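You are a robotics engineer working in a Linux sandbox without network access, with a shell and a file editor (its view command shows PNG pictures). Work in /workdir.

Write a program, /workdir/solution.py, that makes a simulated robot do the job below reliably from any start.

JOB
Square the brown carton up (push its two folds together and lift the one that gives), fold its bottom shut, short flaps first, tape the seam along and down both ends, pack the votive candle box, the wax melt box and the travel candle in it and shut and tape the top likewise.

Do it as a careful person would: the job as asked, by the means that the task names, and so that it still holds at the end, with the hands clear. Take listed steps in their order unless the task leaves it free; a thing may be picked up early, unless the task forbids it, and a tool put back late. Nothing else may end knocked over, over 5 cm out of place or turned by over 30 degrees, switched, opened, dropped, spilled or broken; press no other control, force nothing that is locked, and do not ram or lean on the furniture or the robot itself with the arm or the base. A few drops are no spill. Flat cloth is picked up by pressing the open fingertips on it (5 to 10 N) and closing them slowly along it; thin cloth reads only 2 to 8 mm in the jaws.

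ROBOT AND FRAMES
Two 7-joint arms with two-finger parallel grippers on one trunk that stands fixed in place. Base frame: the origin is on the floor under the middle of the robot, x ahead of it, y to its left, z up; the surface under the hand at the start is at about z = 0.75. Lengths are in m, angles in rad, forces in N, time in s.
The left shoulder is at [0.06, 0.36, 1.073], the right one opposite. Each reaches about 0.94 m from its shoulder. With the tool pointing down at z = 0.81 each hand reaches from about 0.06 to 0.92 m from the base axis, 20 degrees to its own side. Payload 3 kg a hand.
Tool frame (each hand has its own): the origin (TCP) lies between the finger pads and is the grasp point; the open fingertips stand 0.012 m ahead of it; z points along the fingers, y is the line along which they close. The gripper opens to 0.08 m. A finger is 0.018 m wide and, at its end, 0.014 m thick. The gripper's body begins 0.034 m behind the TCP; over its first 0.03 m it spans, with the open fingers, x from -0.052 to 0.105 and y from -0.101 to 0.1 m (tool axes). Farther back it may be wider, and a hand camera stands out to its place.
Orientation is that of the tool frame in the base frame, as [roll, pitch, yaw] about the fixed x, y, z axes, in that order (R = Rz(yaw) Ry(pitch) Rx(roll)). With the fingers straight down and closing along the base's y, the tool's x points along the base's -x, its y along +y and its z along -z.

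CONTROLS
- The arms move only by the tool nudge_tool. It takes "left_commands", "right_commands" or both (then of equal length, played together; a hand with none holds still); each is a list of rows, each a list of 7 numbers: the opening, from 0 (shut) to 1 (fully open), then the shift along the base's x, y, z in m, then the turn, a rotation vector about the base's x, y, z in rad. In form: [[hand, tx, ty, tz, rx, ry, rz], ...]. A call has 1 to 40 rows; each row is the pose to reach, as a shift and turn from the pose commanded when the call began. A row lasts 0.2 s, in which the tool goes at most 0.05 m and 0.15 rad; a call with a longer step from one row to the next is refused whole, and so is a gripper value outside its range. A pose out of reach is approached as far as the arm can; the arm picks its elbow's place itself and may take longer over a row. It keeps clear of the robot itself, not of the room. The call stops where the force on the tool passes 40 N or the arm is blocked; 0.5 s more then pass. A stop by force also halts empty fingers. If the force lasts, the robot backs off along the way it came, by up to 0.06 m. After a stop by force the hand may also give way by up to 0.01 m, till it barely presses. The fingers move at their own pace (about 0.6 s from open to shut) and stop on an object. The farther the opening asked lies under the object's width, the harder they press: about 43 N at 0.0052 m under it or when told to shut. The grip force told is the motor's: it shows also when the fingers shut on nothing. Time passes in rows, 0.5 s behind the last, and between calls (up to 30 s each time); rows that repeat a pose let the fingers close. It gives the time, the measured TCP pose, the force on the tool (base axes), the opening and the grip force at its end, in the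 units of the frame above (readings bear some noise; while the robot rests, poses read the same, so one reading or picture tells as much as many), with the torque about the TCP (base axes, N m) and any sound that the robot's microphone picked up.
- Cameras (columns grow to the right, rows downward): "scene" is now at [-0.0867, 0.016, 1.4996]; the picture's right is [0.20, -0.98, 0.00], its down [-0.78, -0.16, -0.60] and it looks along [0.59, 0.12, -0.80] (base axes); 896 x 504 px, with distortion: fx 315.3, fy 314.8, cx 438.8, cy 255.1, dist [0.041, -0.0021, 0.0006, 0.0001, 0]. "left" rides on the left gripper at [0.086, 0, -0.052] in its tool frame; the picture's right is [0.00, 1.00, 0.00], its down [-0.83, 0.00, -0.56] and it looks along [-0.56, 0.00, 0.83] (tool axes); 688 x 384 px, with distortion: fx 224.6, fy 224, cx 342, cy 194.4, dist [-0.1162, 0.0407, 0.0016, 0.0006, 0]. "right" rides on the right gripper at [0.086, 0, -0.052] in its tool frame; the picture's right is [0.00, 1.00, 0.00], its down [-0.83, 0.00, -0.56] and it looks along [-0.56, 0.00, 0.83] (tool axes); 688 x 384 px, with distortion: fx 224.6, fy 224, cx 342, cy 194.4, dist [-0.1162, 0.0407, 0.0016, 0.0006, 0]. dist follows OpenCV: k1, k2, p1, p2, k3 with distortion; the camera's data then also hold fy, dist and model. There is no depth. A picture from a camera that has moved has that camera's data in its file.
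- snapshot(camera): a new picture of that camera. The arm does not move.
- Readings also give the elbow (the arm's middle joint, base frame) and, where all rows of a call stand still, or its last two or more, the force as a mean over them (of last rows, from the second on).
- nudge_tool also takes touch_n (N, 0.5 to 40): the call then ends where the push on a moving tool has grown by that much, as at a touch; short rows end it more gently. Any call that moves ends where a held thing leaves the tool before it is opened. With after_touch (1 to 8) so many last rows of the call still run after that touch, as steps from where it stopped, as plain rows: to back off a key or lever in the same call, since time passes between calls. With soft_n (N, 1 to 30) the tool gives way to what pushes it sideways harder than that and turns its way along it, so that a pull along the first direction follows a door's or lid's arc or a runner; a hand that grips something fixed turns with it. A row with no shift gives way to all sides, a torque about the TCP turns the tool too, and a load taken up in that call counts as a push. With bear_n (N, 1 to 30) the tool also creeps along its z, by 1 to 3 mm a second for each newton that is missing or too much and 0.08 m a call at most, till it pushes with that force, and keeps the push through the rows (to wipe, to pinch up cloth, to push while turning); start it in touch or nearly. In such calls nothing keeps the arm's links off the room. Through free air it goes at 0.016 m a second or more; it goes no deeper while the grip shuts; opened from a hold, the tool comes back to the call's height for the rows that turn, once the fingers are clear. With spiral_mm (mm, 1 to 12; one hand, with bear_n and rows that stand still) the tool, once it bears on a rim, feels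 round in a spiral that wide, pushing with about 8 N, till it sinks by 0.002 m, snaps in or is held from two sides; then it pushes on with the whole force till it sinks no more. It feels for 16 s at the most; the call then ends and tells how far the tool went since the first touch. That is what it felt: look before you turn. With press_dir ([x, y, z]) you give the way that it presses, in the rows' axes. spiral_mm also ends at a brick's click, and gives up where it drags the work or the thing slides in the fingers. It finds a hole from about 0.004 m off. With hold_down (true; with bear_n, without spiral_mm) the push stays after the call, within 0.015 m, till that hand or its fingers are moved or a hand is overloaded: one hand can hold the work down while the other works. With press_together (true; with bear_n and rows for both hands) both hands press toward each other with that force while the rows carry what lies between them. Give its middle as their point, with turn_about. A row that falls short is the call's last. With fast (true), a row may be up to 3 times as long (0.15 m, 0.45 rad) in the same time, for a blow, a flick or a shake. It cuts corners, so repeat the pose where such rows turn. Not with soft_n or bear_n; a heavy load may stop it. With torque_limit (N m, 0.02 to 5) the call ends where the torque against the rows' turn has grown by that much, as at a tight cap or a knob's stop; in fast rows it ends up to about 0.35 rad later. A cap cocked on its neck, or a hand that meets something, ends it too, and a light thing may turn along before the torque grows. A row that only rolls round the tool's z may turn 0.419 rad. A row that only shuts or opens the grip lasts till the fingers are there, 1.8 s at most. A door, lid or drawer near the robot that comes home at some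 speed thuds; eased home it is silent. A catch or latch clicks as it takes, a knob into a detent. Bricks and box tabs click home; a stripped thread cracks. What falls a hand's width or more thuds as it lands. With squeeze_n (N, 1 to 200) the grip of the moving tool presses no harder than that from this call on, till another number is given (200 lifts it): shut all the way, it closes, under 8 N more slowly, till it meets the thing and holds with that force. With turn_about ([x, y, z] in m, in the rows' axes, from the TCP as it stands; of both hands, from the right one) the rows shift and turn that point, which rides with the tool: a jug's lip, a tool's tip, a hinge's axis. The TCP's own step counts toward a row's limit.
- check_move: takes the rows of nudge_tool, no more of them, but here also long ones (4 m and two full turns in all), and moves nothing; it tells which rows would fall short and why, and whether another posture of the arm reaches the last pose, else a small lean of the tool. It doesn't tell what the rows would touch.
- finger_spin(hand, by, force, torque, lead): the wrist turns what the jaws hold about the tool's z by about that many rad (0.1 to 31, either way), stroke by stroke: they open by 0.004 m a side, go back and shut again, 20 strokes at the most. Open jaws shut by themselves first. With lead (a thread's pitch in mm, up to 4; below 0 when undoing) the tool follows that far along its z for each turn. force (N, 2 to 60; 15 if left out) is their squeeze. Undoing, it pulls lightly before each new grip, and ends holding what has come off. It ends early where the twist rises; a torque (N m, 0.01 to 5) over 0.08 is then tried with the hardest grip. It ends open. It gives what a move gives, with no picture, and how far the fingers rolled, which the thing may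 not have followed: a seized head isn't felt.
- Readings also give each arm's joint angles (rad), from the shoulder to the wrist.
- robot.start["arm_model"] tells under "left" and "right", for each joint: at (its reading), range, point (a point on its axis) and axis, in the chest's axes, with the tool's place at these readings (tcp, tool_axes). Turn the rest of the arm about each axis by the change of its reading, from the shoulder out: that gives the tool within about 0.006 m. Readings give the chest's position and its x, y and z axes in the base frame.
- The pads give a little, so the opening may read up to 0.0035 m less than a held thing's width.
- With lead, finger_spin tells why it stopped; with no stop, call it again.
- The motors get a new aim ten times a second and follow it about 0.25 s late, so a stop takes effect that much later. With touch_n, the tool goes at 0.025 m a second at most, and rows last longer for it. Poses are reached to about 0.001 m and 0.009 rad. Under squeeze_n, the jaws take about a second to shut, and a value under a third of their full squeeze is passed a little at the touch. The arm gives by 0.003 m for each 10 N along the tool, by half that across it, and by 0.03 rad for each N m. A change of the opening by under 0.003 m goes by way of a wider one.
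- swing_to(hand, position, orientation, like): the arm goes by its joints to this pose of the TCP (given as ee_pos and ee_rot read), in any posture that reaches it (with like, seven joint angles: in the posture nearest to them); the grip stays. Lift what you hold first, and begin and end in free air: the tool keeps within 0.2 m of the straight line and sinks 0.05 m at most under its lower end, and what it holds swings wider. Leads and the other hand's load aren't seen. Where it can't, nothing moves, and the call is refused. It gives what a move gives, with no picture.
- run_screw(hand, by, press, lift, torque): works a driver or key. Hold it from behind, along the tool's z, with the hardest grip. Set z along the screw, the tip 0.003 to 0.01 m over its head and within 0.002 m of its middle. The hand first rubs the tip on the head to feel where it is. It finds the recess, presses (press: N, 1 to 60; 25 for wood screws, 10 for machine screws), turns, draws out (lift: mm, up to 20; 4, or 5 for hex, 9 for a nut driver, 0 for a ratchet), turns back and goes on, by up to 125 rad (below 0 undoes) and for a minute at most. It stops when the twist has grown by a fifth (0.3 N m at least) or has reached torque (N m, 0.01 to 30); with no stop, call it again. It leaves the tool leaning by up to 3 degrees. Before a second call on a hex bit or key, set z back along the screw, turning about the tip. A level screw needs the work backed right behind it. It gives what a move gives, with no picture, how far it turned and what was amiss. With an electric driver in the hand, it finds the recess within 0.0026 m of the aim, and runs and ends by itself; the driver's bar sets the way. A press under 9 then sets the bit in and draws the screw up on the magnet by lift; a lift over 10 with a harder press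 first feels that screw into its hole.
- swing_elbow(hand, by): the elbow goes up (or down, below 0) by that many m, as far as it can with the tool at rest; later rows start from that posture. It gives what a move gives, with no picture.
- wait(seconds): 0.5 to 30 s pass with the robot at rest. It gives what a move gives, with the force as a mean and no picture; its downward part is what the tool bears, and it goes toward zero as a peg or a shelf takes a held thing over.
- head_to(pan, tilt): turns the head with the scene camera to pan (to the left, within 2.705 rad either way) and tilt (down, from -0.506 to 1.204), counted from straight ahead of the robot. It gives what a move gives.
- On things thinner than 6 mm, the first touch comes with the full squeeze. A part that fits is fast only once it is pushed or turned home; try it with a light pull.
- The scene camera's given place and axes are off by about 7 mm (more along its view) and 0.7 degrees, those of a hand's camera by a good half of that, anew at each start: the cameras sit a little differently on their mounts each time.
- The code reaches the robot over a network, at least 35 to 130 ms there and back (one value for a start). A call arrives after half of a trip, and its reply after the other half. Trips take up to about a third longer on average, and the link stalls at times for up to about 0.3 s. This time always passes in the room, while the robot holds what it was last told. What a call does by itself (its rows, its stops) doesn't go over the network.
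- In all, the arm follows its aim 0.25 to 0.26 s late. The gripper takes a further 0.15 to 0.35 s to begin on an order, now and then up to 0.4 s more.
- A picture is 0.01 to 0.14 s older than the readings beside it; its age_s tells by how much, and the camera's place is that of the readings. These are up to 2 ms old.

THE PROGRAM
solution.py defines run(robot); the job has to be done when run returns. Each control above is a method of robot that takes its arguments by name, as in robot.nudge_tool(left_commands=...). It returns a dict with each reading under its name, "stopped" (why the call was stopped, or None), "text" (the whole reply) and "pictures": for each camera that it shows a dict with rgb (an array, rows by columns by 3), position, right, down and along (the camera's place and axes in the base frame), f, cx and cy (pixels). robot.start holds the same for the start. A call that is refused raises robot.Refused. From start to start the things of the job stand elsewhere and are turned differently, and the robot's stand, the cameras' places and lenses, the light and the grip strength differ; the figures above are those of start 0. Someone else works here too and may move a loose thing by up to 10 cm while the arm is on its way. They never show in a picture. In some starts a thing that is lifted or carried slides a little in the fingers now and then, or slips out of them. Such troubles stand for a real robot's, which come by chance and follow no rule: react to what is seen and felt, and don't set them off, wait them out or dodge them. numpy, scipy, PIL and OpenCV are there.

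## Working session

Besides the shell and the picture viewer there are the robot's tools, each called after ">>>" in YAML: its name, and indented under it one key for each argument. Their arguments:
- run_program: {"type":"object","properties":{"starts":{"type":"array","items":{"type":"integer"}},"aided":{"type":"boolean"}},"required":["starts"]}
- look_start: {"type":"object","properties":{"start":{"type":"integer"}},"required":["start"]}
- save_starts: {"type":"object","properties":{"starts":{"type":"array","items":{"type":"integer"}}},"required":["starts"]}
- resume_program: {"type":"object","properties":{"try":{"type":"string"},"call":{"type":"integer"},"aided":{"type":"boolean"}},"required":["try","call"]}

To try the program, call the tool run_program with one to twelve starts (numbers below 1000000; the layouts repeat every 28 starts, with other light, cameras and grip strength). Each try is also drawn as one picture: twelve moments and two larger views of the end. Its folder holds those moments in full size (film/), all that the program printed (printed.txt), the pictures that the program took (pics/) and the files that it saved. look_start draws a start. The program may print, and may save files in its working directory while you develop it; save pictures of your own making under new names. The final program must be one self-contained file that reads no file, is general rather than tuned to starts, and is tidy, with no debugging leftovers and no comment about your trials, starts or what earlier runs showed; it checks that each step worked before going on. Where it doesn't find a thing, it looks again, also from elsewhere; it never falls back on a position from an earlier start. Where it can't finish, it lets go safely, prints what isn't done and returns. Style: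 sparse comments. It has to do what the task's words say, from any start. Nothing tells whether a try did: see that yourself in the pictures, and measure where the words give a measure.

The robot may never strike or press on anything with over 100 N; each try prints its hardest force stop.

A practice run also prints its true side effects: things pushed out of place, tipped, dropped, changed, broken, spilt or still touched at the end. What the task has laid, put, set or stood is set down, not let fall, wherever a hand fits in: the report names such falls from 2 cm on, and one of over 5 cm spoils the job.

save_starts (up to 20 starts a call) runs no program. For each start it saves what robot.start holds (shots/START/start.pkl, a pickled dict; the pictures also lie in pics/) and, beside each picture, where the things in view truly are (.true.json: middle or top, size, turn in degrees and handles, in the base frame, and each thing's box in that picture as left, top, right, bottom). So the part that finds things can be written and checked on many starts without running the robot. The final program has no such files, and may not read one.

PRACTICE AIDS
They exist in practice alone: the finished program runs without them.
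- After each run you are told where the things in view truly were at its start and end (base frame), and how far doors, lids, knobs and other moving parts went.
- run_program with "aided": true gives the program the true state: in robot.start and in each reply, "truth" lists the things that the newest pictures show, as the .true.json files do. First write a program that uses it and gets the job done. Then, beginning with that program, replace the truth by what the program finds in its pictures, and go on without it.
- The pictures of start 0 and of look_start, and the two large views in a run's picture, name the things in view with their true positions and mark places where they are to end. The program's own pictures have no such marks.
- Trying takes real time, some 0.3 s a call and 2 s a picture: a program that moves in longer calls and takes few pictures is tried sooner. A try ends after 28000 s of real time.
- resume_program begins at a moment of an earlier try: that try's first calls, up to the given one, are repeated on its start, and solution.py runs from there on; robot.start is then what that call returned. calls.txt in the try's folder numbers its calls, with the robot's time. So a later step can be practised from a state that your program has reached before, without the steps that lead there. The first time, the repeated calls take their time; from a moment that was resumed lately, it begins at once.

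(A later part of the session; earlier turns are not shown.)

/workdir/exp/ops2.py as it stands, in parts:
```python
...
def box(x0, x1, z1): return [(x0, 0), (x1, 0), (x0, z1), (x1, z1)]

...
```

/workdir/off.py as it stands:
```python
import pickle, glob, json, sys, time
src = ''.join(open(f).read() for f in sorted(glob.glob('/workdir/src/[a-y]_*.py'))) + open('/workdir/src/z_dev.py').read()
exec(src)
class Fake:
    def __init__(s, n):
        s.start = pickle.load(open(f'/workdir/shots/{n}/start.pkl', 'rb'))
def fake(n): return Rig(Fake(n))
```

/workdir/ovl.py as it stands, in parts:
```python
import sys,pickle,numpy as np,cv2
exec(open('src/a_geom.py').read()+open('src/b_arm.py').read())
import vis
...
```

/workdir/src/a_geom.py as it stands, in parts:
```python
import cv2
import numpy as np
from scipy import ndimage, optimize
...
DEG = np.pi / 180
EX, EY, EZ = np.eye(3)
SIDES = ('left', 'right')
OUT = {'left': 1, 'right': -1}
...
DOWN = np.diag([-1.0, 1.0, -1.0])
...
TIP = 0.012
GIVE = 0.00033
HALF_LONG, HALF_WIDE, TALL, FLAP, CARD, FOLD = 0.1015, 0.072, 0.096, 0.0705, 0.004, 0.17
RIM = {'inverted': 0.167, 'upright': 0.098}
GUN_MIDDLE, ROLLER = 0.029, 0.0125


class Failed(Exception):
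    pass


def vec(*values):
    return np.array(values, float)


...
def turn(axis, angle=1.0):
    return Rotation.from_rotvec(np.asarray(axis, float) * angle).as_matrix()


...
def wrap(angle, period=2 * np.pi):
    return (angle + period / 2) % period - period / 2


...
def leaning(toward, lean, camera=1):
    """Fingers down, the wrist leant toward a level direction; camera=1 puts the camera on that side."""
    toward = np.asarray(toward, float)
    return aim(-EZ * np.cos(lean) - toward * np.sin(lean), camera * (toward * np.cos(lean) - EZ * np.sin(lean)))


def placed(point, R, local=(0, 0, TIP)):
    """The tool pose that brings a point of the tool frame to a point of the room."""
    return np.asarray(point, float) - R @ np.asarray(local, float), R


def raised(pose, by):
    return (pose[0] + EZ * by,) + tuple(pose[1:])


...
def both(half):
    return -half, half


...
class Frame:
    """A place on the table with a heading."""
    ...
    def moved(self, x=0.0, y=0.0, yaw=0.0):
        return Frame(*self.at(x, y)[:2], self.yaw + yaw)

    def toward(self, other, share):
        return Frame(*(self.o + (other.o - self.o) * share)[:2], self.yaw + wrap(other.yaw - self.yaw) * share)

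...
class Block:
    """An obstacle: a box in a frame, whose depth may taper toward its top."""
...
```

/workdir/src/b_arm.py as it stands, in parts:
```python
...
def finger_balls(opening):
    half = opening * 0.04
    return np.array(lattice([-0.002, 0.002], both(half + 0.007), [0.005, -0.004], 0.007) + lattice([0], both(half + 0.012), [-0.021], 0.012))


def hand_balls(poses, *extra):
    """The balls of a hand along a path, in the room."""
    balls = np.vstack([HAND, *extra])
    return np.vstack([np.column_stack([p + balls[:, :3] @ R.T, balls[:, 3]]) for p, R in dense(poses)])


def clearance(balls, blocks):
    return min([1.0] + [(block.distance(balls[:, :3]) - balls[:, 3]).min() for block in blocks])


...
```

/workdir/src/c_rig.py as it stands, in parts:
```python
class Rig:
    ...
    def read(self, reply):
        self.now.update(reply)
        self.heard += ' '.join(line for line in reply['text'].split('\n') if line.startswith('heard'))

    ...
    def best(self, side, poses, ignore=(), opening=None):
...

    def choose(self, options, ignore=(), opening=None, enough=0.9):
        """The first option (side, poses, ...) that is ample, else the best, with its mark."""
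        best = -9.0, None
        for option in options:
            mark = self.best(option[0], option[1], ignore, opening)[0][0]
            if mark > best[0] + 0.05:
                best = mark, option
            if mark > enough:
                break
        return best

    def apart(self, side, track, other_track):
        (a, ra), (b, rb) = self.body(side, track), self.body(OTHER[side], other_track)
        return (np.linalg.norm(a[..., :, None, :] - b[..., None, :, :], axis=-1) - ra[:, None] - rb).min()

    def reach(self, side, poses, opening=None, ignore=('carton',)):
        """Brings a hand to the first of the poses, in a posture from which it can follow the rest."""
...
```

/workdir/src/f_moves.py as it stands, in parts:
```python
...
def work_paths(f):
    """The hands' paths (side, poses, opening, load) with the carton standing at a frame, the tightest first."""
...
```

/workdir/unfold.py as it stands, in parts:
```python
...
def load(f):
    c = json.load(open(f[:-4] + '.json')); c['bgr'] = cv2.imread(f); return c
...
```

View /workdir/v/lay0.png

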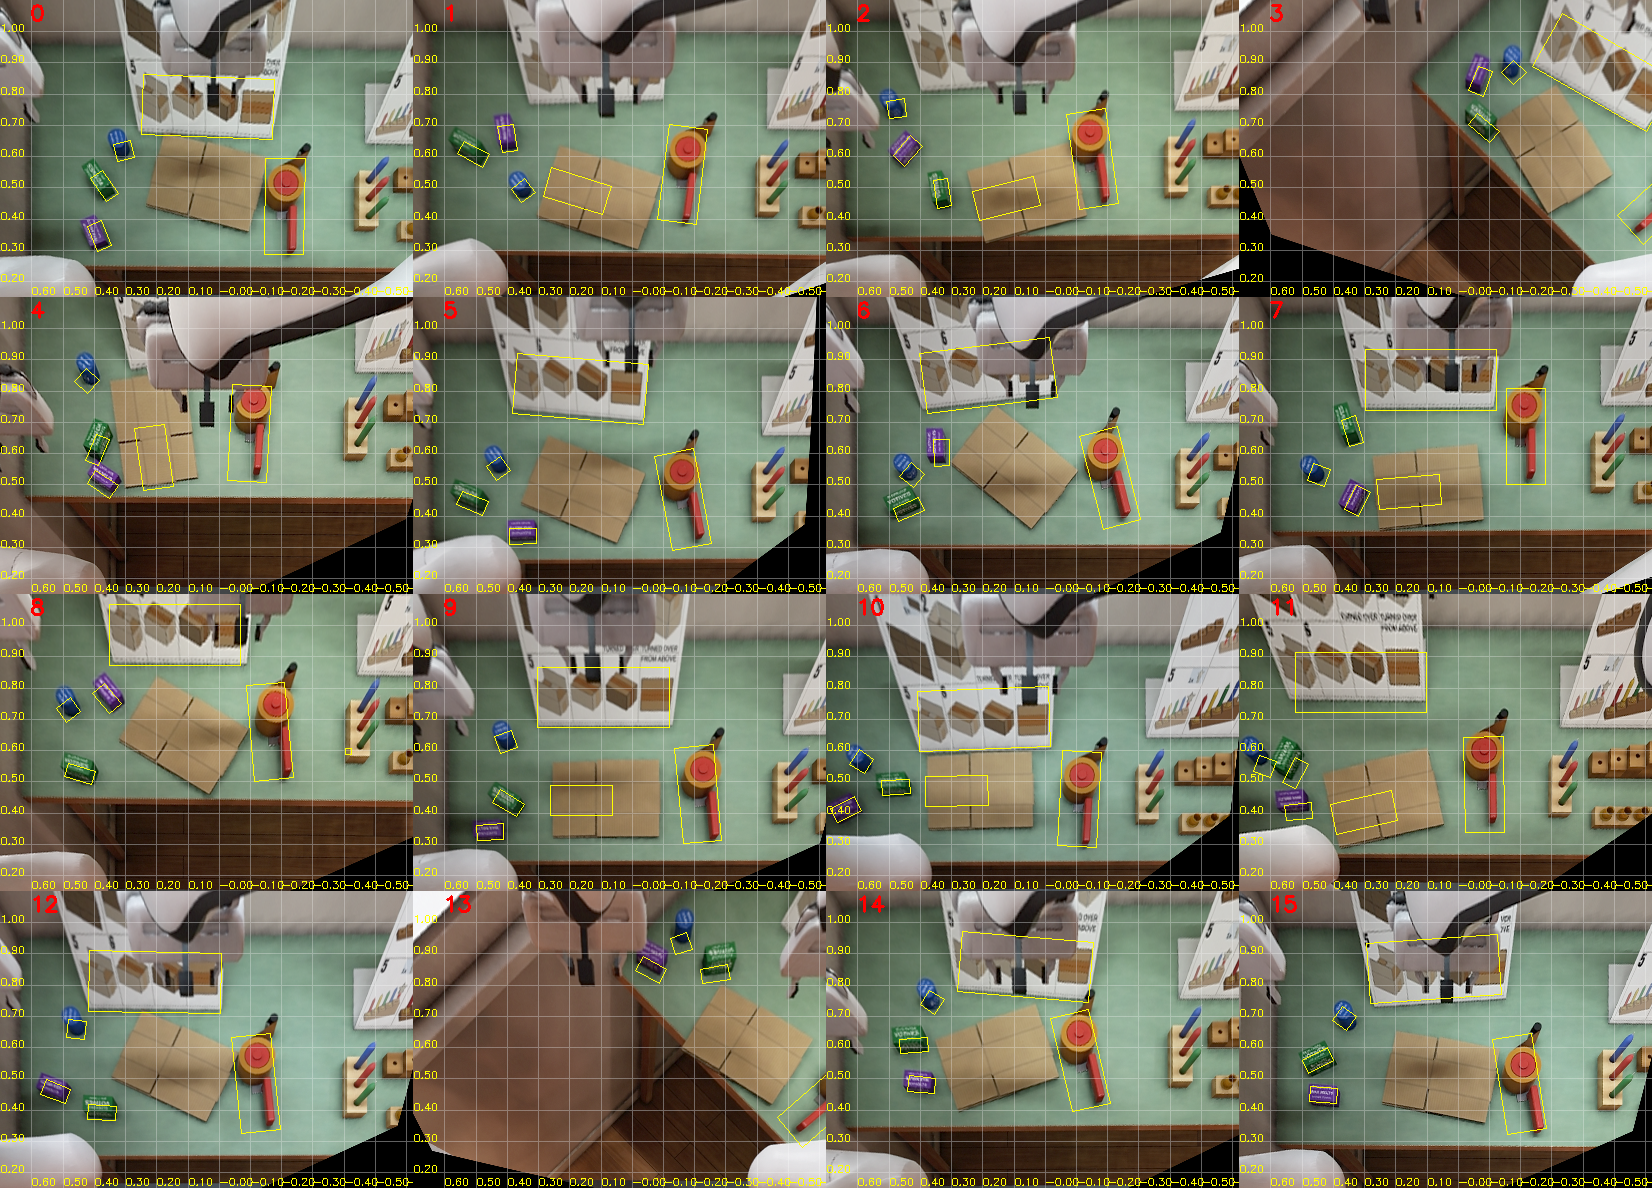

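View /workdir/v/lay1.png

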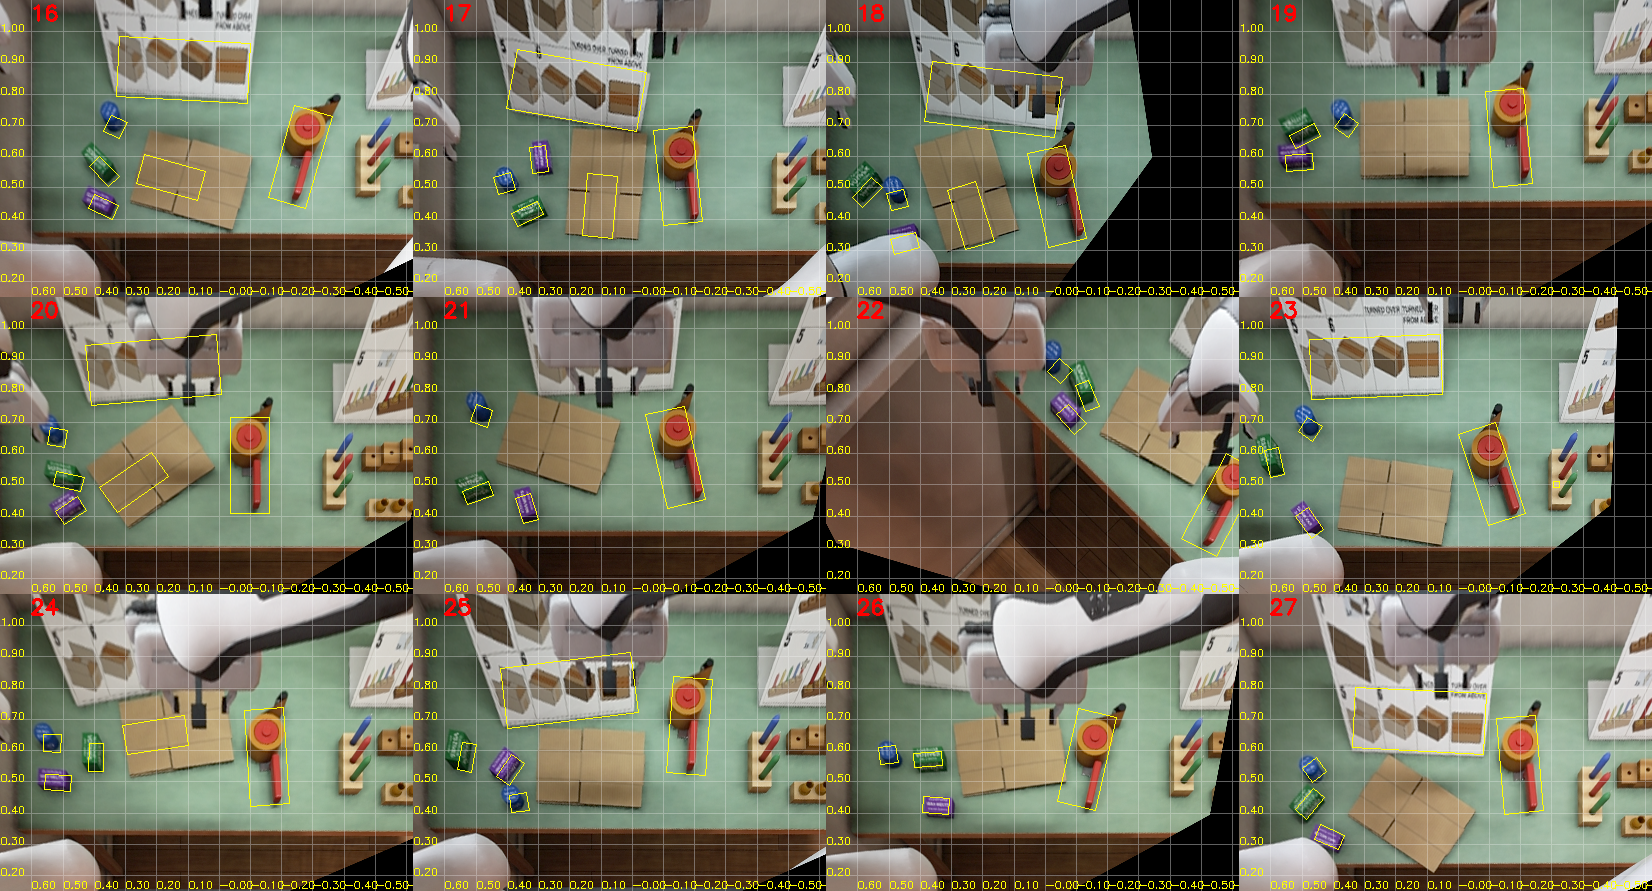

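```bash
cd /workdir; cat > t2.py <<'E'
from off import *
rig=fake(9)
def why(side,p,op,load):
    rig.load[side]=load; m,tr=rig.best(side,p,(),op); rig.load[side]=[]
    if m[0]<=-9: return ' --  '
    k=rig.marks[:,0].argmin(); c='LAKHS'[k]
    if k==0:
        L=rig.arm[side].limits; c=str(1+np.minimum(tr[0]-L[:,0],L[:,1]-tr[0]).min(0).argmin())
    return f'{max(m[0],-0.9):4.1f}'+(c if m[0]<0.6 else ' ')
print(rig.arm['left'].limits.T)
print('           Ltub Linv Lsid Rtub Rinv Rsid tape left pin  shor righ tape left pin  shor righ')
S=eval(sys.argv[1])
for x,y,a in S:
    print(f'{x:.2f} {y:5.2f} {a:3d}',''.join(why(*p) for p in work_paths(Frame(x,y,a*DEG))),flush=True)
E
export OMP_NUM_THREADS=1 OPENBLAS_NUM_THREADS=1
python3 t2.py "[(0.38,y,a) for y in (-0.05,0.03,0.1,0.18) for a in (-30,-15,0)]+[(0.42,y,a) for y in (0.03,0.1,0.18) for a in (-30,-15,0)]" > /tmp/a.txt &
python3 t2.py "[(x,y,a) for x,y in ((0.53,-0.35),(0.6,-0.28),(0.67,-0.22)) for a in (0,15,30,45)]+[(0.64,y,a) for y in (0.0,0.1,0.2) for a in (-15,0,15)]" > /tmp/b.txt; wait; cat /tmp/a.txt; tail -n +3 /tmp/b.txt
```

```text
[[-2.8623 -1.7279 -2.8623  0.1047 -2.8623 -0.576  -3.6477]
 [ 2.8623  1.7279  2.8623  3.0369  2.8623  3.1241  2.0769]]
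           Ltub Linv Lsid Rtub Rinv Rsid tape left pin  shor righ tape left pin  shor righ
0.38 -0.05 -30  1.2  1.2  1.2  --  -0.75-0.95-0.95 1.2  1.3  1.2  0.8 -0.95 1.2  1.3  1.2  0.9 
0.38 -0.05 -15  1.2  1.1  0.9 -0.9S-0.04-0.24-0.95 1.1  1.2  1.2  1.2 -0.95 1.1  1.2  1.2  1.2 
0.38 -0.05   0  0.9  0.9  0.7  0.14 0.24-0.04-0.84 1.0  1.2  1.2  1.2 -0.94 1.1  1.2  1.2  1.2 
0.38  0.03 -30  1.2  1.2  1.2 -0.95-0.05-0.24-0.95 0.7  1.2  1.1  1.2 -0.95 0.8  1.2  1.2  1.2 
0.38  0.03 -15  1.0  0.7  0.54-0.25-0.55-0.95-0.95 0.44 1.2  1.2  1.2 -0.95 0.44 1.2  1.2  1.2 
0.38  0.03   0  0.34 0.44 0.24 0.7  0.9  0.6 -0.24 0.24 1.2  1.2  1.2 -0.24 0.34 1.2  1.2  1.2 
0.38  0.10 -30  1.2  1.2  1.2  0.24 0.34 0.25-0.95 0.34 1.2  0.64 1.2 -0.95 0.24 1.2  0.8  1.2 
0.38  0.10 -15  1.0  0.7  0.54-0.65-0.35-0.85-0.95-0.14 1.2  0.6  1.2 -0.95 0.04 1.2  0.8  1.2 
0.38  0.10   0  0.04-0.24-0.44 1.2  0.8  0.65 0.65 --   1.1  0.7  1.2  0.25-0.34 1.1  1.0  1.2 
0.38  0.18 -30  1.2  1.2  1.2  0.57 0.7  0.35-0.95-0.24 1.2  0.04 1.2 -0.95-0.24 1.2  0.44 1.2 
0.38  0.18 -15  1.2  0.8  0.7 -0.35 0.15-0.25-0.95 --   1.2 -0.04 1.2 -0.95-0.44 1.2  0.34 1.3 
0.38  0.18   0  0.34-0.14-0.34 0.7  0.55 0.25 0.25-0.9S 1.1  0.04 1.2 -0.25 --   1.1  0.44 1.2 
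0.42  0.03 -30  1.2  1.2  1.2 -0.75 0.05-0.45-0.95 1.1  1.3  1.2  1.2 -0.95 1.2  1.3  1.2  1.2 
0.42  0.03 -15  1.2  1.2  1.0  0.25-0.15-0.45-0.95 0.8  1.2  1.2  1.2 -0.95 0.9  1.2  1.2  1.2 
0.42  0.03   0  0.7  0.8  0.54 1.1  1.1  0.9  0.34 0.6  1.2  1.2  1.2  0.14 0.7  1.2  1.2  1.2 
0.42  0.10 -30  1.2  1.2  1.2  0.15 0.22 0.45-0.95 0.7  1.3  1.0  1.2 -0.95 0.7  1.3  1.2  1.2 
0.42  0.10 -15  1.2  1.2  0.9 -0.25-0.25-0.65-0.95 0.44 1.2  1.0  1.2 -0.95 0.54 1.2  1.2  1.2 
0.42  0.10   0  0.54 0.34 0.14 1.2  1.2  1.0  1.0  0.14 1.2  1.1  1.2  0.7  0.24 1.2  1.2  1.2 
0.42  0.18 -30  1.2  1.2  1.2  0.7  0.7  0.35-0.95 0.34 1.3  0.54 1.2 -0.95 0.34 1.3  0.8  1.2 
0.42  0.18 -15  1.2  1.2  1.1 -0.25 0.15-0.25-0.95 0.14 1.2  0.44 1.2 -0.95 0.14 1.2  0.7  1.2 
0.42  0.18   0  0.7  0.44 0.24 1.1  0.8  0.7  0.6 -0.9S 1.2  0.44 1.2  0.45-0.24 1.2  0.8  1.2 
           Ltub Linv Lsid Rtub Rinv Rsid tape left pin  shor righ tape left pin  shor righ
0.53 -0.35   0 -0.17-0.62-0.62 1.2  1.2  1.2  1.2  1.2  1.2  --   1.3  1.0  1.2  1.2  --   1.3 
0.53 -0.35  15  0.37 0.27-0.56 1.2  1.2  1.2  1.2  1.2  1.2  --   1.3  1.2  1.2  1.2  --   1.3 
0.53 -0.35  30  0.57 0.67 0.46 --   0.7  --   1.2  1.0  1.2  --   1.3  1.2  1.0  1.2  --   1.3 
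0.53 -0.35  45  0.56 0.16 0.26 --   --   --   1.0  --   1.2  --   1.3  1.1  --   1.2  --   1.3 
0.60 -0.28   0 -0.27-0.52-0.62 1.2  1.2  1.2  1.2  1.2  1.2  --   1.3  1.1  1.2  1.2  --   1.3 
0.60 -0.28  15  0.27 0.17-0.62 --   0.8  0.07 0.8  1.2  1.2  --   1.3  0.8  1.2  1.2  --   1.3 
0.60 -0.28  30  0.47 0.47-0.05 --   --   --   --   1.2  1.2  --   1.2  --   1.2  1.2  --   1.2 
0.60 -0.28  45  1.0  0.7  0.8  --   --   --   --   0.8  1.2  --   1.2  --   0.8  1.2  --   1.2 
0.67 -0.22   0 -0.9S-0.9S --   0.7  1.2  0.57-0.9S 1.2  1.2  --   1.2 -0.1A 1.2  1.2  --   1.2 
0.67 -0.22  15  0.17-0.07-0.62 --   --   --   --   1.2  1.2  --   1.2  --   1.2  1.2  --   1.2 
0.67 -0.22  30  0.37 0.27-0.17 --   --   --   --   1.2  1.2  --   1.2  --   1.2  1.2  --   1.2 
0.67 -0.22  45  0.7  0.7  0.45 --   --   --   --   1.1  1.2  --   1.2  --   1.1  1.2  --   1.2 
0.64  0.00 -15  --   0.1A --   1.2  1.1  0.67 1.2  1.3  1.2  1.1  1.2  1.2  1.2  1.2  0.7  1.2 
0.64  0.00   0  1.0  1.1  0.47 1.0  1.1  0.47 0.8  1.2  1.2  1.2  1.2  0.9  1.2  1.3  1.1  1.2 
0.64  0.00  15  1.2  1.1  0.67 --   0.1A --   --   1.2  1.2  1.2  1.2  --   1.2  1.3  1.2  1.2 
0.64  0.10 -15  --   0.4A --   0.8  0.7  0.27 1.2  1.3  1.2  1.2  1.2  1.2  1.2  1.2  1.2  1.2 
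0.64  0.10   0  1.2  1.2  0.9  0.57 0.57-0.17 --   1.2  1.3  1.2  1.2  --   1.2  1.3  1.2  1.2 
0.64  0.10  15  1.2  1.2  1.0  --   --   --   --   1.2  1.3  1.2  1.2  --   1.2  1.2  1.2  1.2 
0.64  0.20 -15  --   --   --   0.47 0.37-0.62 0.3A 1.2  1.2  1.2  1.2  0.4A 1.2  1.2  1.2  1.2 
0.64  0.20   0  1.2  1.2  1.2 -0.17-0.17-0.52 --   1.2  1.3  1.2  1.2  --   1.2  1.3  1.2  1.2 
0.64  0.20  15  1.2  1.2  1.2  --   --   --   --   1.2  1.3  1.2  0.8  --   1.2  1.3  1.2  0.5A
```

```bash
cd /workdir; python3 - <<'E'
import re
p='src/a_geom.py'; s=open(p).read()
s=s.replace("import cv2\n","from collections import namedtuple\n\nimport cv2\n")
s=s.replace("class Failed(Exception):","""# One way to do a move: the hand, its poses, its opening, what tells this way from the others, and balls for its load.
Way = namedtuple('Way', 'side poses opening style load', defaults=(None, ()))


class Failed(Exception):""").replace("GUN_MIDDLE, ROLLER = 0.029, 0.0125\n\n\n","GUN_MIDDLE, ROLLER = 0.029, 0.0125\n\n")
open(p,'w').write(s)

p='src/c_rig.py'; s=open(p).read()
a=s.index("    def choose("); b=s.index("    def apart(")
s=s[:a]+'''    def choose(self, ways, ignore=('carton',), enough=0.8):
        """The first of the ways that is ample, else the best, with its mark."""
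        best, loads = (-9.0, ways[0]), self.load
        blocks = [block for name, blocks in self.room.items() if name not in ignore for block in blocks]
        for way in ways:
            hopes = 0.4 + clearance(hand_balls(way.poses, finger_balls(way.opening), *way.load), blocks) / 0.015
            if hopes > max(best[0], -0.5):
                self.load = {**loads, way.side: list(way.load)}
                mark = self.best(way.side, way.poses, ignore, way.opening)[0][0]
                best = (mark, way) if mark > best[0] + 0.05 else best
            if best[0] > enough:
                break
        self.load = loads
        return best

    def enter(self, ways, ignore=('carton',)):
        """Chooses among the ways and brings the hand to its beginning."""
        way = self.choose(ways, ignore)[1]
        self.reach(way.side, way.poses, way.opening, ignore)
        return way

'''+s[b:]
open(p,'w').write(s)
E
cat > src/f_moves.py <<'E'


def look_ways(f, side):
    return [Way(side, [(f.at(x, OUT[side] * out, height), leaning(OUT[side] * f.y, lean * DEG))], 1.0)
            for x, out, height, lean in ((-0.03, 0.15, 0.33, 10), (0.02, 0.13, 0.35, 10), (-0.08, 0.2, 0.33, 15), (0.02, 0.09, 0.37, 10))]


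class Dragging:
    """Both hands press on the flat carton near two of its corners and take it along a route of frames."""

    def __init__(self, route):
        self.route = route
        self.corner = 0.075 * np.clip(wrap(route[0].yaw - route[-1].yaw) / (40 * DEG), -1, 1)

    def pose(self, side, style, f, lift=0.0):
        azimuth, lean, camera = style
        R = leaning(turn(EZ, OUT[side] * azimuth * DEG) @ EX, lean * DEG, camera)
        return placed(f.at(OUT[side] * self.corner, OUT[side] * 0.14, 2 * CARD + lift), R, (-0.009 * camera * (lean > 0), 0, TIP))

    def ways(self, side):
        def path(style):
            poses = [self.pose(side, style, f) for f in self.route]
            return [raised(poses[0], 0.09)] + poses + [raised(poses[-1], 0.09)]
        styles = [(180, 0, 1), (135, 0, 1), (90, 0, 1), (180, 15, 1), (135, 20, -1), (135, 35, -1), (180, 30, -1), (90, 0, -1)]
        return [Way(side, path(style), 0.0, style) for style in styles]


class Squaring:
    """Poses at the two folds of the flat carton: the left hand backs one, the right hand lifts the other."""

    def __init__(self, f):
        self.f, self.gives, self.long, self.pushed = f, -FOLD - 0.002, 0.204, dict.fromkeys(SIDES, 0.0)

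    def left(self, y, z):
        return self.f.at(0, y, z), leaning(self.f.y, 5 * DEG)

    def right(self, y, z):
        return placed(self.f.at(0, y, z), turn(self.f.x, 5 * DEG) @ self.f.R @ DOWN, (0, -0.04, TIP))

    def beside(self, side, gap):
        return self.left(FOLD + 0.012 + gap, 0.0145) if side == 'left' else self.right(-FOLD - 0.002 - gap, 0.0095)

    def opening(self, side, angle):
        a, push = angle * DEG, np.interp(angle, [15, 25, 45], [1, 0.7, 0.3]) * self.pushed[side]
        stays = self.gives + self.long + 0.14 * np.cos(min(a, np.pi / 4)) - 0.04 * min(angle, 45) / 45
        if side == 'left':
            off = max(0.009 + 0.004 * np.sin(a), 0.043 - 0.054 / np.tan(a) + 0.004 / np.sin(a))
            return self.left(stays + off - push, 0.0145 + 0.002 * min(1, angle / 20))
        under = np.interp(angle, [2, 60, 78], [0.004, 0.006, 0.011])
        return self.right(stays - self.long - 0.14 * np.cos(a) - 0.004 * np.sin(a) + push, 0.008 + 0.14 * np.sin(a) - under)

    def ways(self, side):
        angles = (2, 25, 45, 65, 85) + (110, 135) * (side == 'right')
        path = [raised(self.beside(side, 0.008), 0.1), self.beside(side, 0.008)] + [self.opening(side, a) for a in angles]
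        return [Way(side, path + [raised(path[-1], 0.1)], 0.7 if side == 'left' else 1.0)]

    def tube(self):
        return self.f.moved(0, self.gives + self.long / 2 + 0.14 * np.cos(np.pi / 4) - 0.04)


class Tipping:
    """Both hands clasp the carton and carry it through a quarter turn about the line between them."""

    KINDS = {  # half width, outline in x and z and the clasped point (from the walls' middle), the hands' first pitch, the turn
        'tube': (0.1035, both(0.1185), both(0.074), (0, 0.025), -32, 90),
        'inverted': (0.074, both(0.1035), (-0.1185, 0.05), (0.02, 0.01), 55, -90),
        'side': (0.074, (-0.05, 0.1185), both(0.1035), (0.022, 0.045), 62, -90)}

    def __init__(self, stance, start, end):
        self.start, self.end = start, end
        self.half, xs, zs, self.grab, self.pitch, self.by = self.KINDS[stance]
        self.corners = box(xs, (0,), zs)

    def pose(self, side, style, share, gap=0.0, lift=0.0):
        f = self.start.toward(self.end, np.clip(2 * share - 0.5, 0, 1))
        angle, out = self.by * share * DEG, OUT[side] * f.y
        height = -(self.corners @ turn(EY, angle).T)[:, 2].min()
        point = f.at(*(turn(EY, angle) @ vec(self.grab[0], 0, self.grab[1]))) + EZ * (height + lift) + out * (self.half + gap)
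        return placed(point, turn(f.y, style[0] * DEG + angle) @ leaning(out, style[1] * DEG, -1), (0.009, 0, TIP))

    def carry(self, side, style, gap=0.0):
        return [self.pose(side, style, share, gap, 0.012) for share in np.linspace(0, 1, 11)]

    def ways(self, side):
        def path(style):
            return ([self.pose(side, style, 0, 0.03, 0.09), self.pose(side, style, 0, 0.012)] + self.carry(side, style)
                    + [self.pose(side, style, 1, 0.012), self.pose(side, style, 1, 0.03, 0.09)])

        def camera_clear(pitch, lean):
            crossing = self.grab + vec(np.sin(pitch * DEG), np.cos(pitch * DEG)) * 0.064 / np.cos(lean * DEG)
            return (crossing > self.corners.max(0)[::2] - 0.006).any()

        styles = [(self.pitch + more, lean) for lean in (52, 44, 60) for more in (0, -12, 12, -24)]
        return [Way(side, path(style), 0.6, style) for style in styles if camera_clear(*style)]


def pinch_ways(start, end, rim):
    """A hand pinches one of the upright long flaps and carries the empty carton by it."""
    def path(edge, flip, lean):
        def pose(f, z):
            return placed(f.at(0, edge * HALF_WIDE, rim + FLAP + z), f.R @ turn(EY, lean * DEG) @ turn(EZ, flip) @ DOWN)
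        between_ = [pose(Frame(*start.toward(end, k).o[:2], start.yaw + (end.yaw - start.yaw) * k), -0.012) for k in np.linspace(0, 1, 7)]
        return [pose(start, 0.03), pose(start, -0.025)] + between_ + [pose(end, -0.025), pose(end, 0.03)]
    return [Way(side, path(edge, flip, 0), 0.5) for side in SIDES[::-1] for edge in (-1, 1) for flip in (0, np.pi)]


class Flap:
    """One of the upper flaps; angles are in degrees, 0 upright and 90 shut."""

    def __init__(self, f, rim, out, across):
        """out points from the carton's middle to the hinge; across is the place along it, as x and y."""
        long = abs(out @ f.y) > 0.5
        self.out, self.hinge = out, f.at(*across, rim - CARD * (not long)) + out * (HALF_WIDE if long else HALF_LONG)

    def along(self, angle):
        return EZ * np.cos(angle * DEG) - self.out * np.sin(angle * DEG)

    def edge(self, angle, force):
        """Where a fingertip is sent to press down on the free edge with a force."""
        return self.hinge + self.along(angle) * (FLAP + 0.001) + EZ * (CARD / 2 * abs(np.sin(angle * DEG)) - force * GIVE)

    def face(self, angle, R, gap=0.0, side=1, r=0.048):
        """The fingertips on the outer (1) or inner (-1) face; they roll from corner to corner, so that nothing slips."""
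        normal = side * self.along(angle - 90)
        corner = -0.009 * np.sign(R[:, 0] @ normal)
        r -= corner * side * np.sign(R[:, 0] @ self.out)
        return placed(self.hinge + self.along(angle) * r + normal * (CARD / 2 + gap), R, (corner, 0, TIP))


class Folding:
    """Poses for shutting the upper flaps. Pressing on their edges keeps the force on the light carton downward."""

    def __init__(self, f, rim):
        self.f, self.rim = f, rim

    def short(self, side, end, angle, force=None):
        force = np.interp(angle, [15, 40, 90], [9, 6, 4]) if force is None else force
        flap, beyond = Flap(self.f, self.rim, end * self.f.x, (0, OUT[side] * 0.028)), 0.018 * np.tan(max(0, angle - 90) * DEG)
        return placed(flap.edge(angle, force) + flap.out * 0.004 + EZ * beyond, leaning(OUT[side] * self.f.y, 0))

    def short_ways(self):
        def path(side):
            return [pose for end in (1, -1) for pose in (raised(self.short(side, end, 0), 0.035), self.short(side, end, 0),
                                                         self.short(side, end, 100), raised(self.short(side, end, 60), 0.05))]
        return [Way(side, path(side), 0.0) for side in SIDES]

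    def hold(self, lean, lift=0.0):
        at = self.f.at(0, 0.04 - 0.06 * np.tan(lean * DEG), self.rim - 0.005 + lift)
        return placed(at, leaning(self.f.y, lean * DEG), (0.009 * (lean > 0), 0, TIP))

    def hold_ways(self):
        return [Way('left', [self.hold(lean, 0.1), self.hold(lean)], 1.0, lean) for lean in (0, 10, 18)]

    def right(self, angle, force=None):
        force = np.interp(angle, [15, 45, 90], [11, 7, 16]) if force is None else force
        edge = Flap(self.f, self.rim, -self.f.y, (0.045, 0)).edge(angle, force)
        return placed(edge, leaning(-self.f.y, np.interp(angle, [0, 45], [22, 32]) * DEG))

    def right_face(self, angle, gap=0.0):
        return Flap(self.f, self.rim, -self.f.y, (0.045, 0)).face(angle, leaning(-self.f.y, 35 * DEG), gap, r=0.05)

    def right_ways(self):
        return [Way('right', [raised(self.right(0), 0.035), self.right(0), self.right(45), self.right_face(90)], 0.5)]

    def left(self, style, angle, force=None):
        force = np.interp(angle, [15, 45, 90], [12, 7, 9]) if force is None else force
        edge = Flap(self.f, self.rim, self.f.y, (-0.06, 0)).edge(angle, force)
        return placed(edge, leaning(turn(EZ, style[0] * DEG) @ self.f.x, style[1] * DEG), (0.009, 0, TIP))

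    def left_ways(self):
        def path(style):
            poses = [self.left(style, angle) for angle in (0, 45, 90)]
            return [raised(poses[0], 0.035)] + poses + [raised(poses[-1], 0.04)]
        return [Way('left', path(style), 0.0, style) for style in ((135, 30), (120, 30), (105, 32), (92, 36))]

    def pin(self, lift=0.0):
        return placed(self.f.at(0.03, 0.06, self.rim + CARD / 2 + lift), leaning(self.f.y, 45 * DEG), (0.009, 0, TIP))

    def pin_ways(self):
        return [Way('left', [self.pin(0.04), self.pin()], 0.9)]

    def wing(self, side, angle, face, gap=0.0):
        out = OUT[side] * self.f.y
        return Flap(self.f, self.rim, out, (0, 0)).face(angle, leaning(out, (35 if face > 0 else 20) * DEG), gap, face)

    def spread_ways(self, side):
        return [Way(side, [raised(self.wing(side, 0, -1, 0.01), 0.05)] + [self.wing(side, a, -1) for a in (0, -45, -95)], 0.0)]

    def raise_ways(self, side):
        outside = self.wing(side, -55, 1, 0.02)
        return [Way(side, [raised(outside, 0.08), outside, self.wing(side, -25, 1), self.wing(side, 0, 1)], 0.0)]


class Taping:
    """Poses of the hand for the gun's roller: up the far end, along the seam and down the near end."""

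    TAIL, FAR, TOP, NEAR, CUT = 0.052, 100, 85, 36, 64
    END = HALF_LONG + CARD / 2 + ROLLER

    def __init__(self, f, rim, held=(np.zeros(3), np.eye(3))):
        self.f, self.top, self.held = f, rim + CARD / 2, held
        self.low = self.top - self.TAIL

    def pose(self, x, z, pitch, y=0.0):
        G = self.f.R @ turn(EY, pitch * DEG) @ turn(EX, np.pi / 2)
        return self.f.at(x, y, z) + G @ (vec(-0.1745, 0.031, 0) + self.held[0]), G @ self.held[1] @ DOWN

    def cutting(self, x, pitch):
        """The gun tilted at the near end, so that its blade comes to the wall in the roller's stead."""
        blade = 0.024 * np.sin(pitch * DEG) - 0.0075 * np.cos(pitch * DEG)
        return self.pose(x - max(0, blade - ROLLER), self.low, pitch)

    def ways(self):
        end, top = self.END, self.top + ROLLER
        path = [self.pose(end + 0.012, top + 0.04, self.FAR), self.pose(end + 0.008, self.low, self.FAR), self.pose(end, top, self.FAR),
                self.pose(0, top, self.TOP), self.pose(-end, top, self.NEAR + 4), self.pose(-end, self.low, self.NEAR),
                self.cutting(-end, self.CUT), self.pose(-end - 0.025, top + 0.04, self.CUT)]
        return [Way('right', path, 0.28, None, [GUN_BALLS])]


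def work_ways(f):
    """The ways for each move with the carton standing at a frame, the tightest first."""
    low, high = (Folding(f, rim) for rim in sorted(RIM.values()))
    moves = [Taping(f, folding.rim).ways() for folding in (low, high)]
    moves += [Tipping(stance, f, f).ways(side) for stance in ('side', 'inverted') for side in SIDES]
    for folding in (low, high):
        moves += [folding.left_ways(), folding.pin_ways(), folding.short_ways(), folding.hold_ways(), folding.right_ways()]
    return moves + [ways(side) for ways in (low.spread_ways, low.raise_ways) for side in SIDES]
E
cat > t3.py <<'E'
from off import *
f=Frame(0,0,0); F=Folding(f,0.167); Tp=Taping(f,0.167)
def gap(a,b): return (np.linalg.norm(a[:,None,:3]-b[None,:,:3],axis=-1)-a[:,None,3]-b[None,:,3]).min().round(3)
for st in ((135,30),(120,30),(105,32),(92,36),(135,18),(120,18),(150,15),(92,45)):
    L=hand_balls([F.left(st,90)],finger_balls(0.22))
    print(st,'face',gap(hand_balls([F.left(st,a) for a in (0,45,90)],finger_balls(0.22)),hand_balls([F.right_face(90)],finger_balls(0.5))),
      [gap(L,hand_balls([Tp.pose(x,Tp.top+ROLLER,85)],GUN_BALLS)) for x in (0.08,0.04,0.02,0)])
for lean in (0,10,18): print(lean,gap(hand_balls([F.hold(lean,0.09),F.hold(lean)],finger_balls(1)),hand_balls([F.right(a) for a in (0,20,45)],finger_balls(0.5))))
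print('pin',[gap(hand_balls([F.pin()],finger_balls(0.9)),hand_balls([Tp.pose(x,Tp.top+ROLLER,H)],GUN_BALLS)) for x,H in ((0.04,85),(0.02,85),(0,85),(-0.05,65),(-0.1,40))])
def need(w):
    b=hand_balls(w.poses,finger_balls(w.opening),*w.load)
    return min(d for d in np.arange(0.05,0.4,0.002) if clearance(b,[Block(Frame(d,0,0),(0,0.193),(-.4,.4),(0,0.265),0.364)])>0.003).round(3)
print([need(m[0]) for m in work_ways(f)])
for st in Tipping.KINDS: print(st,[(w.style,need(w)) for w in Tipping(st,f,f).ways('left')])
E
python3 t3.py
```

```text
(135, 30) face 0.021 [0.084, 0.053, 0.04, 0.025]
(120, 30) face 0.021 [0.062, 0.031, 0.02, 0.011]
(105, 32) face 0.024 [0.043, 0.011, 0.002, -0.002]
(92, 36) face 0.029 [0.029, -0.004, -0.012, -0.011]
(135, 18) face 0.007 [0.063, 0.038, 0.028, 0.014]
(120, 18) face 0.005 [0.051, 0.02, 0.009, 0.001]
(150, 15) face 0.009 [0.056, 0.028, 0.018, 0.01]
(92, 45) face 0.041 [0.032, 0.001, -0.007, -0.006]
0 0.006
10 0.003
18 0.006
pin [0.028, 0.032, 0.024, 0.031, 0.066]
[0.222, 0.196, 0.104, 0.104, 0.106, 0.106, 0.05, 0.084, 0.132, 0.052, 0.098, 0.05, 0.06, 0.092, 0.05, 0.072, 0.052, 0.052, 0.052, 0.052]
tube [((-32, 52), 0.114), ((-44, 52), 0.114), ((-20, 52), 0.13), ((-56, 52), 0.11), ((-32, 44), 0.126), ((-44, 44), 0.12), ((-20, 44), 0.146), ((-56, 44), 0.112), ((-32, 60), 0.106), ((-44, 60), 0.108), ((-20, 60), 0.112), ((-56, 60), 0.106)]
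inverted [((55, 52), 0.106), ((43, 52), 0.104), ((67, 52), 0.118), ((31, 52), 0.098), ((55, 44), 0.114), ((43, 44), 0.11), ((67, 44), 0.134), ((31, 44), 0.1), ((55, 60), 0.1), ((43, 60), 0.1), ((67, 60), 0.1), ((31, 60), 0.096)]
side [((62, 52), 0.104), ((50, 52), 0.102), ((74, 52), 0.122), ((38, 52), 0.098), ((50, 44), 0.108), ((38, 44), 0.102), ((62, 60), 0.092), ((50, 60), 0.094), ((74, 60), 0.102), ((38, 60), 0.094)]
```

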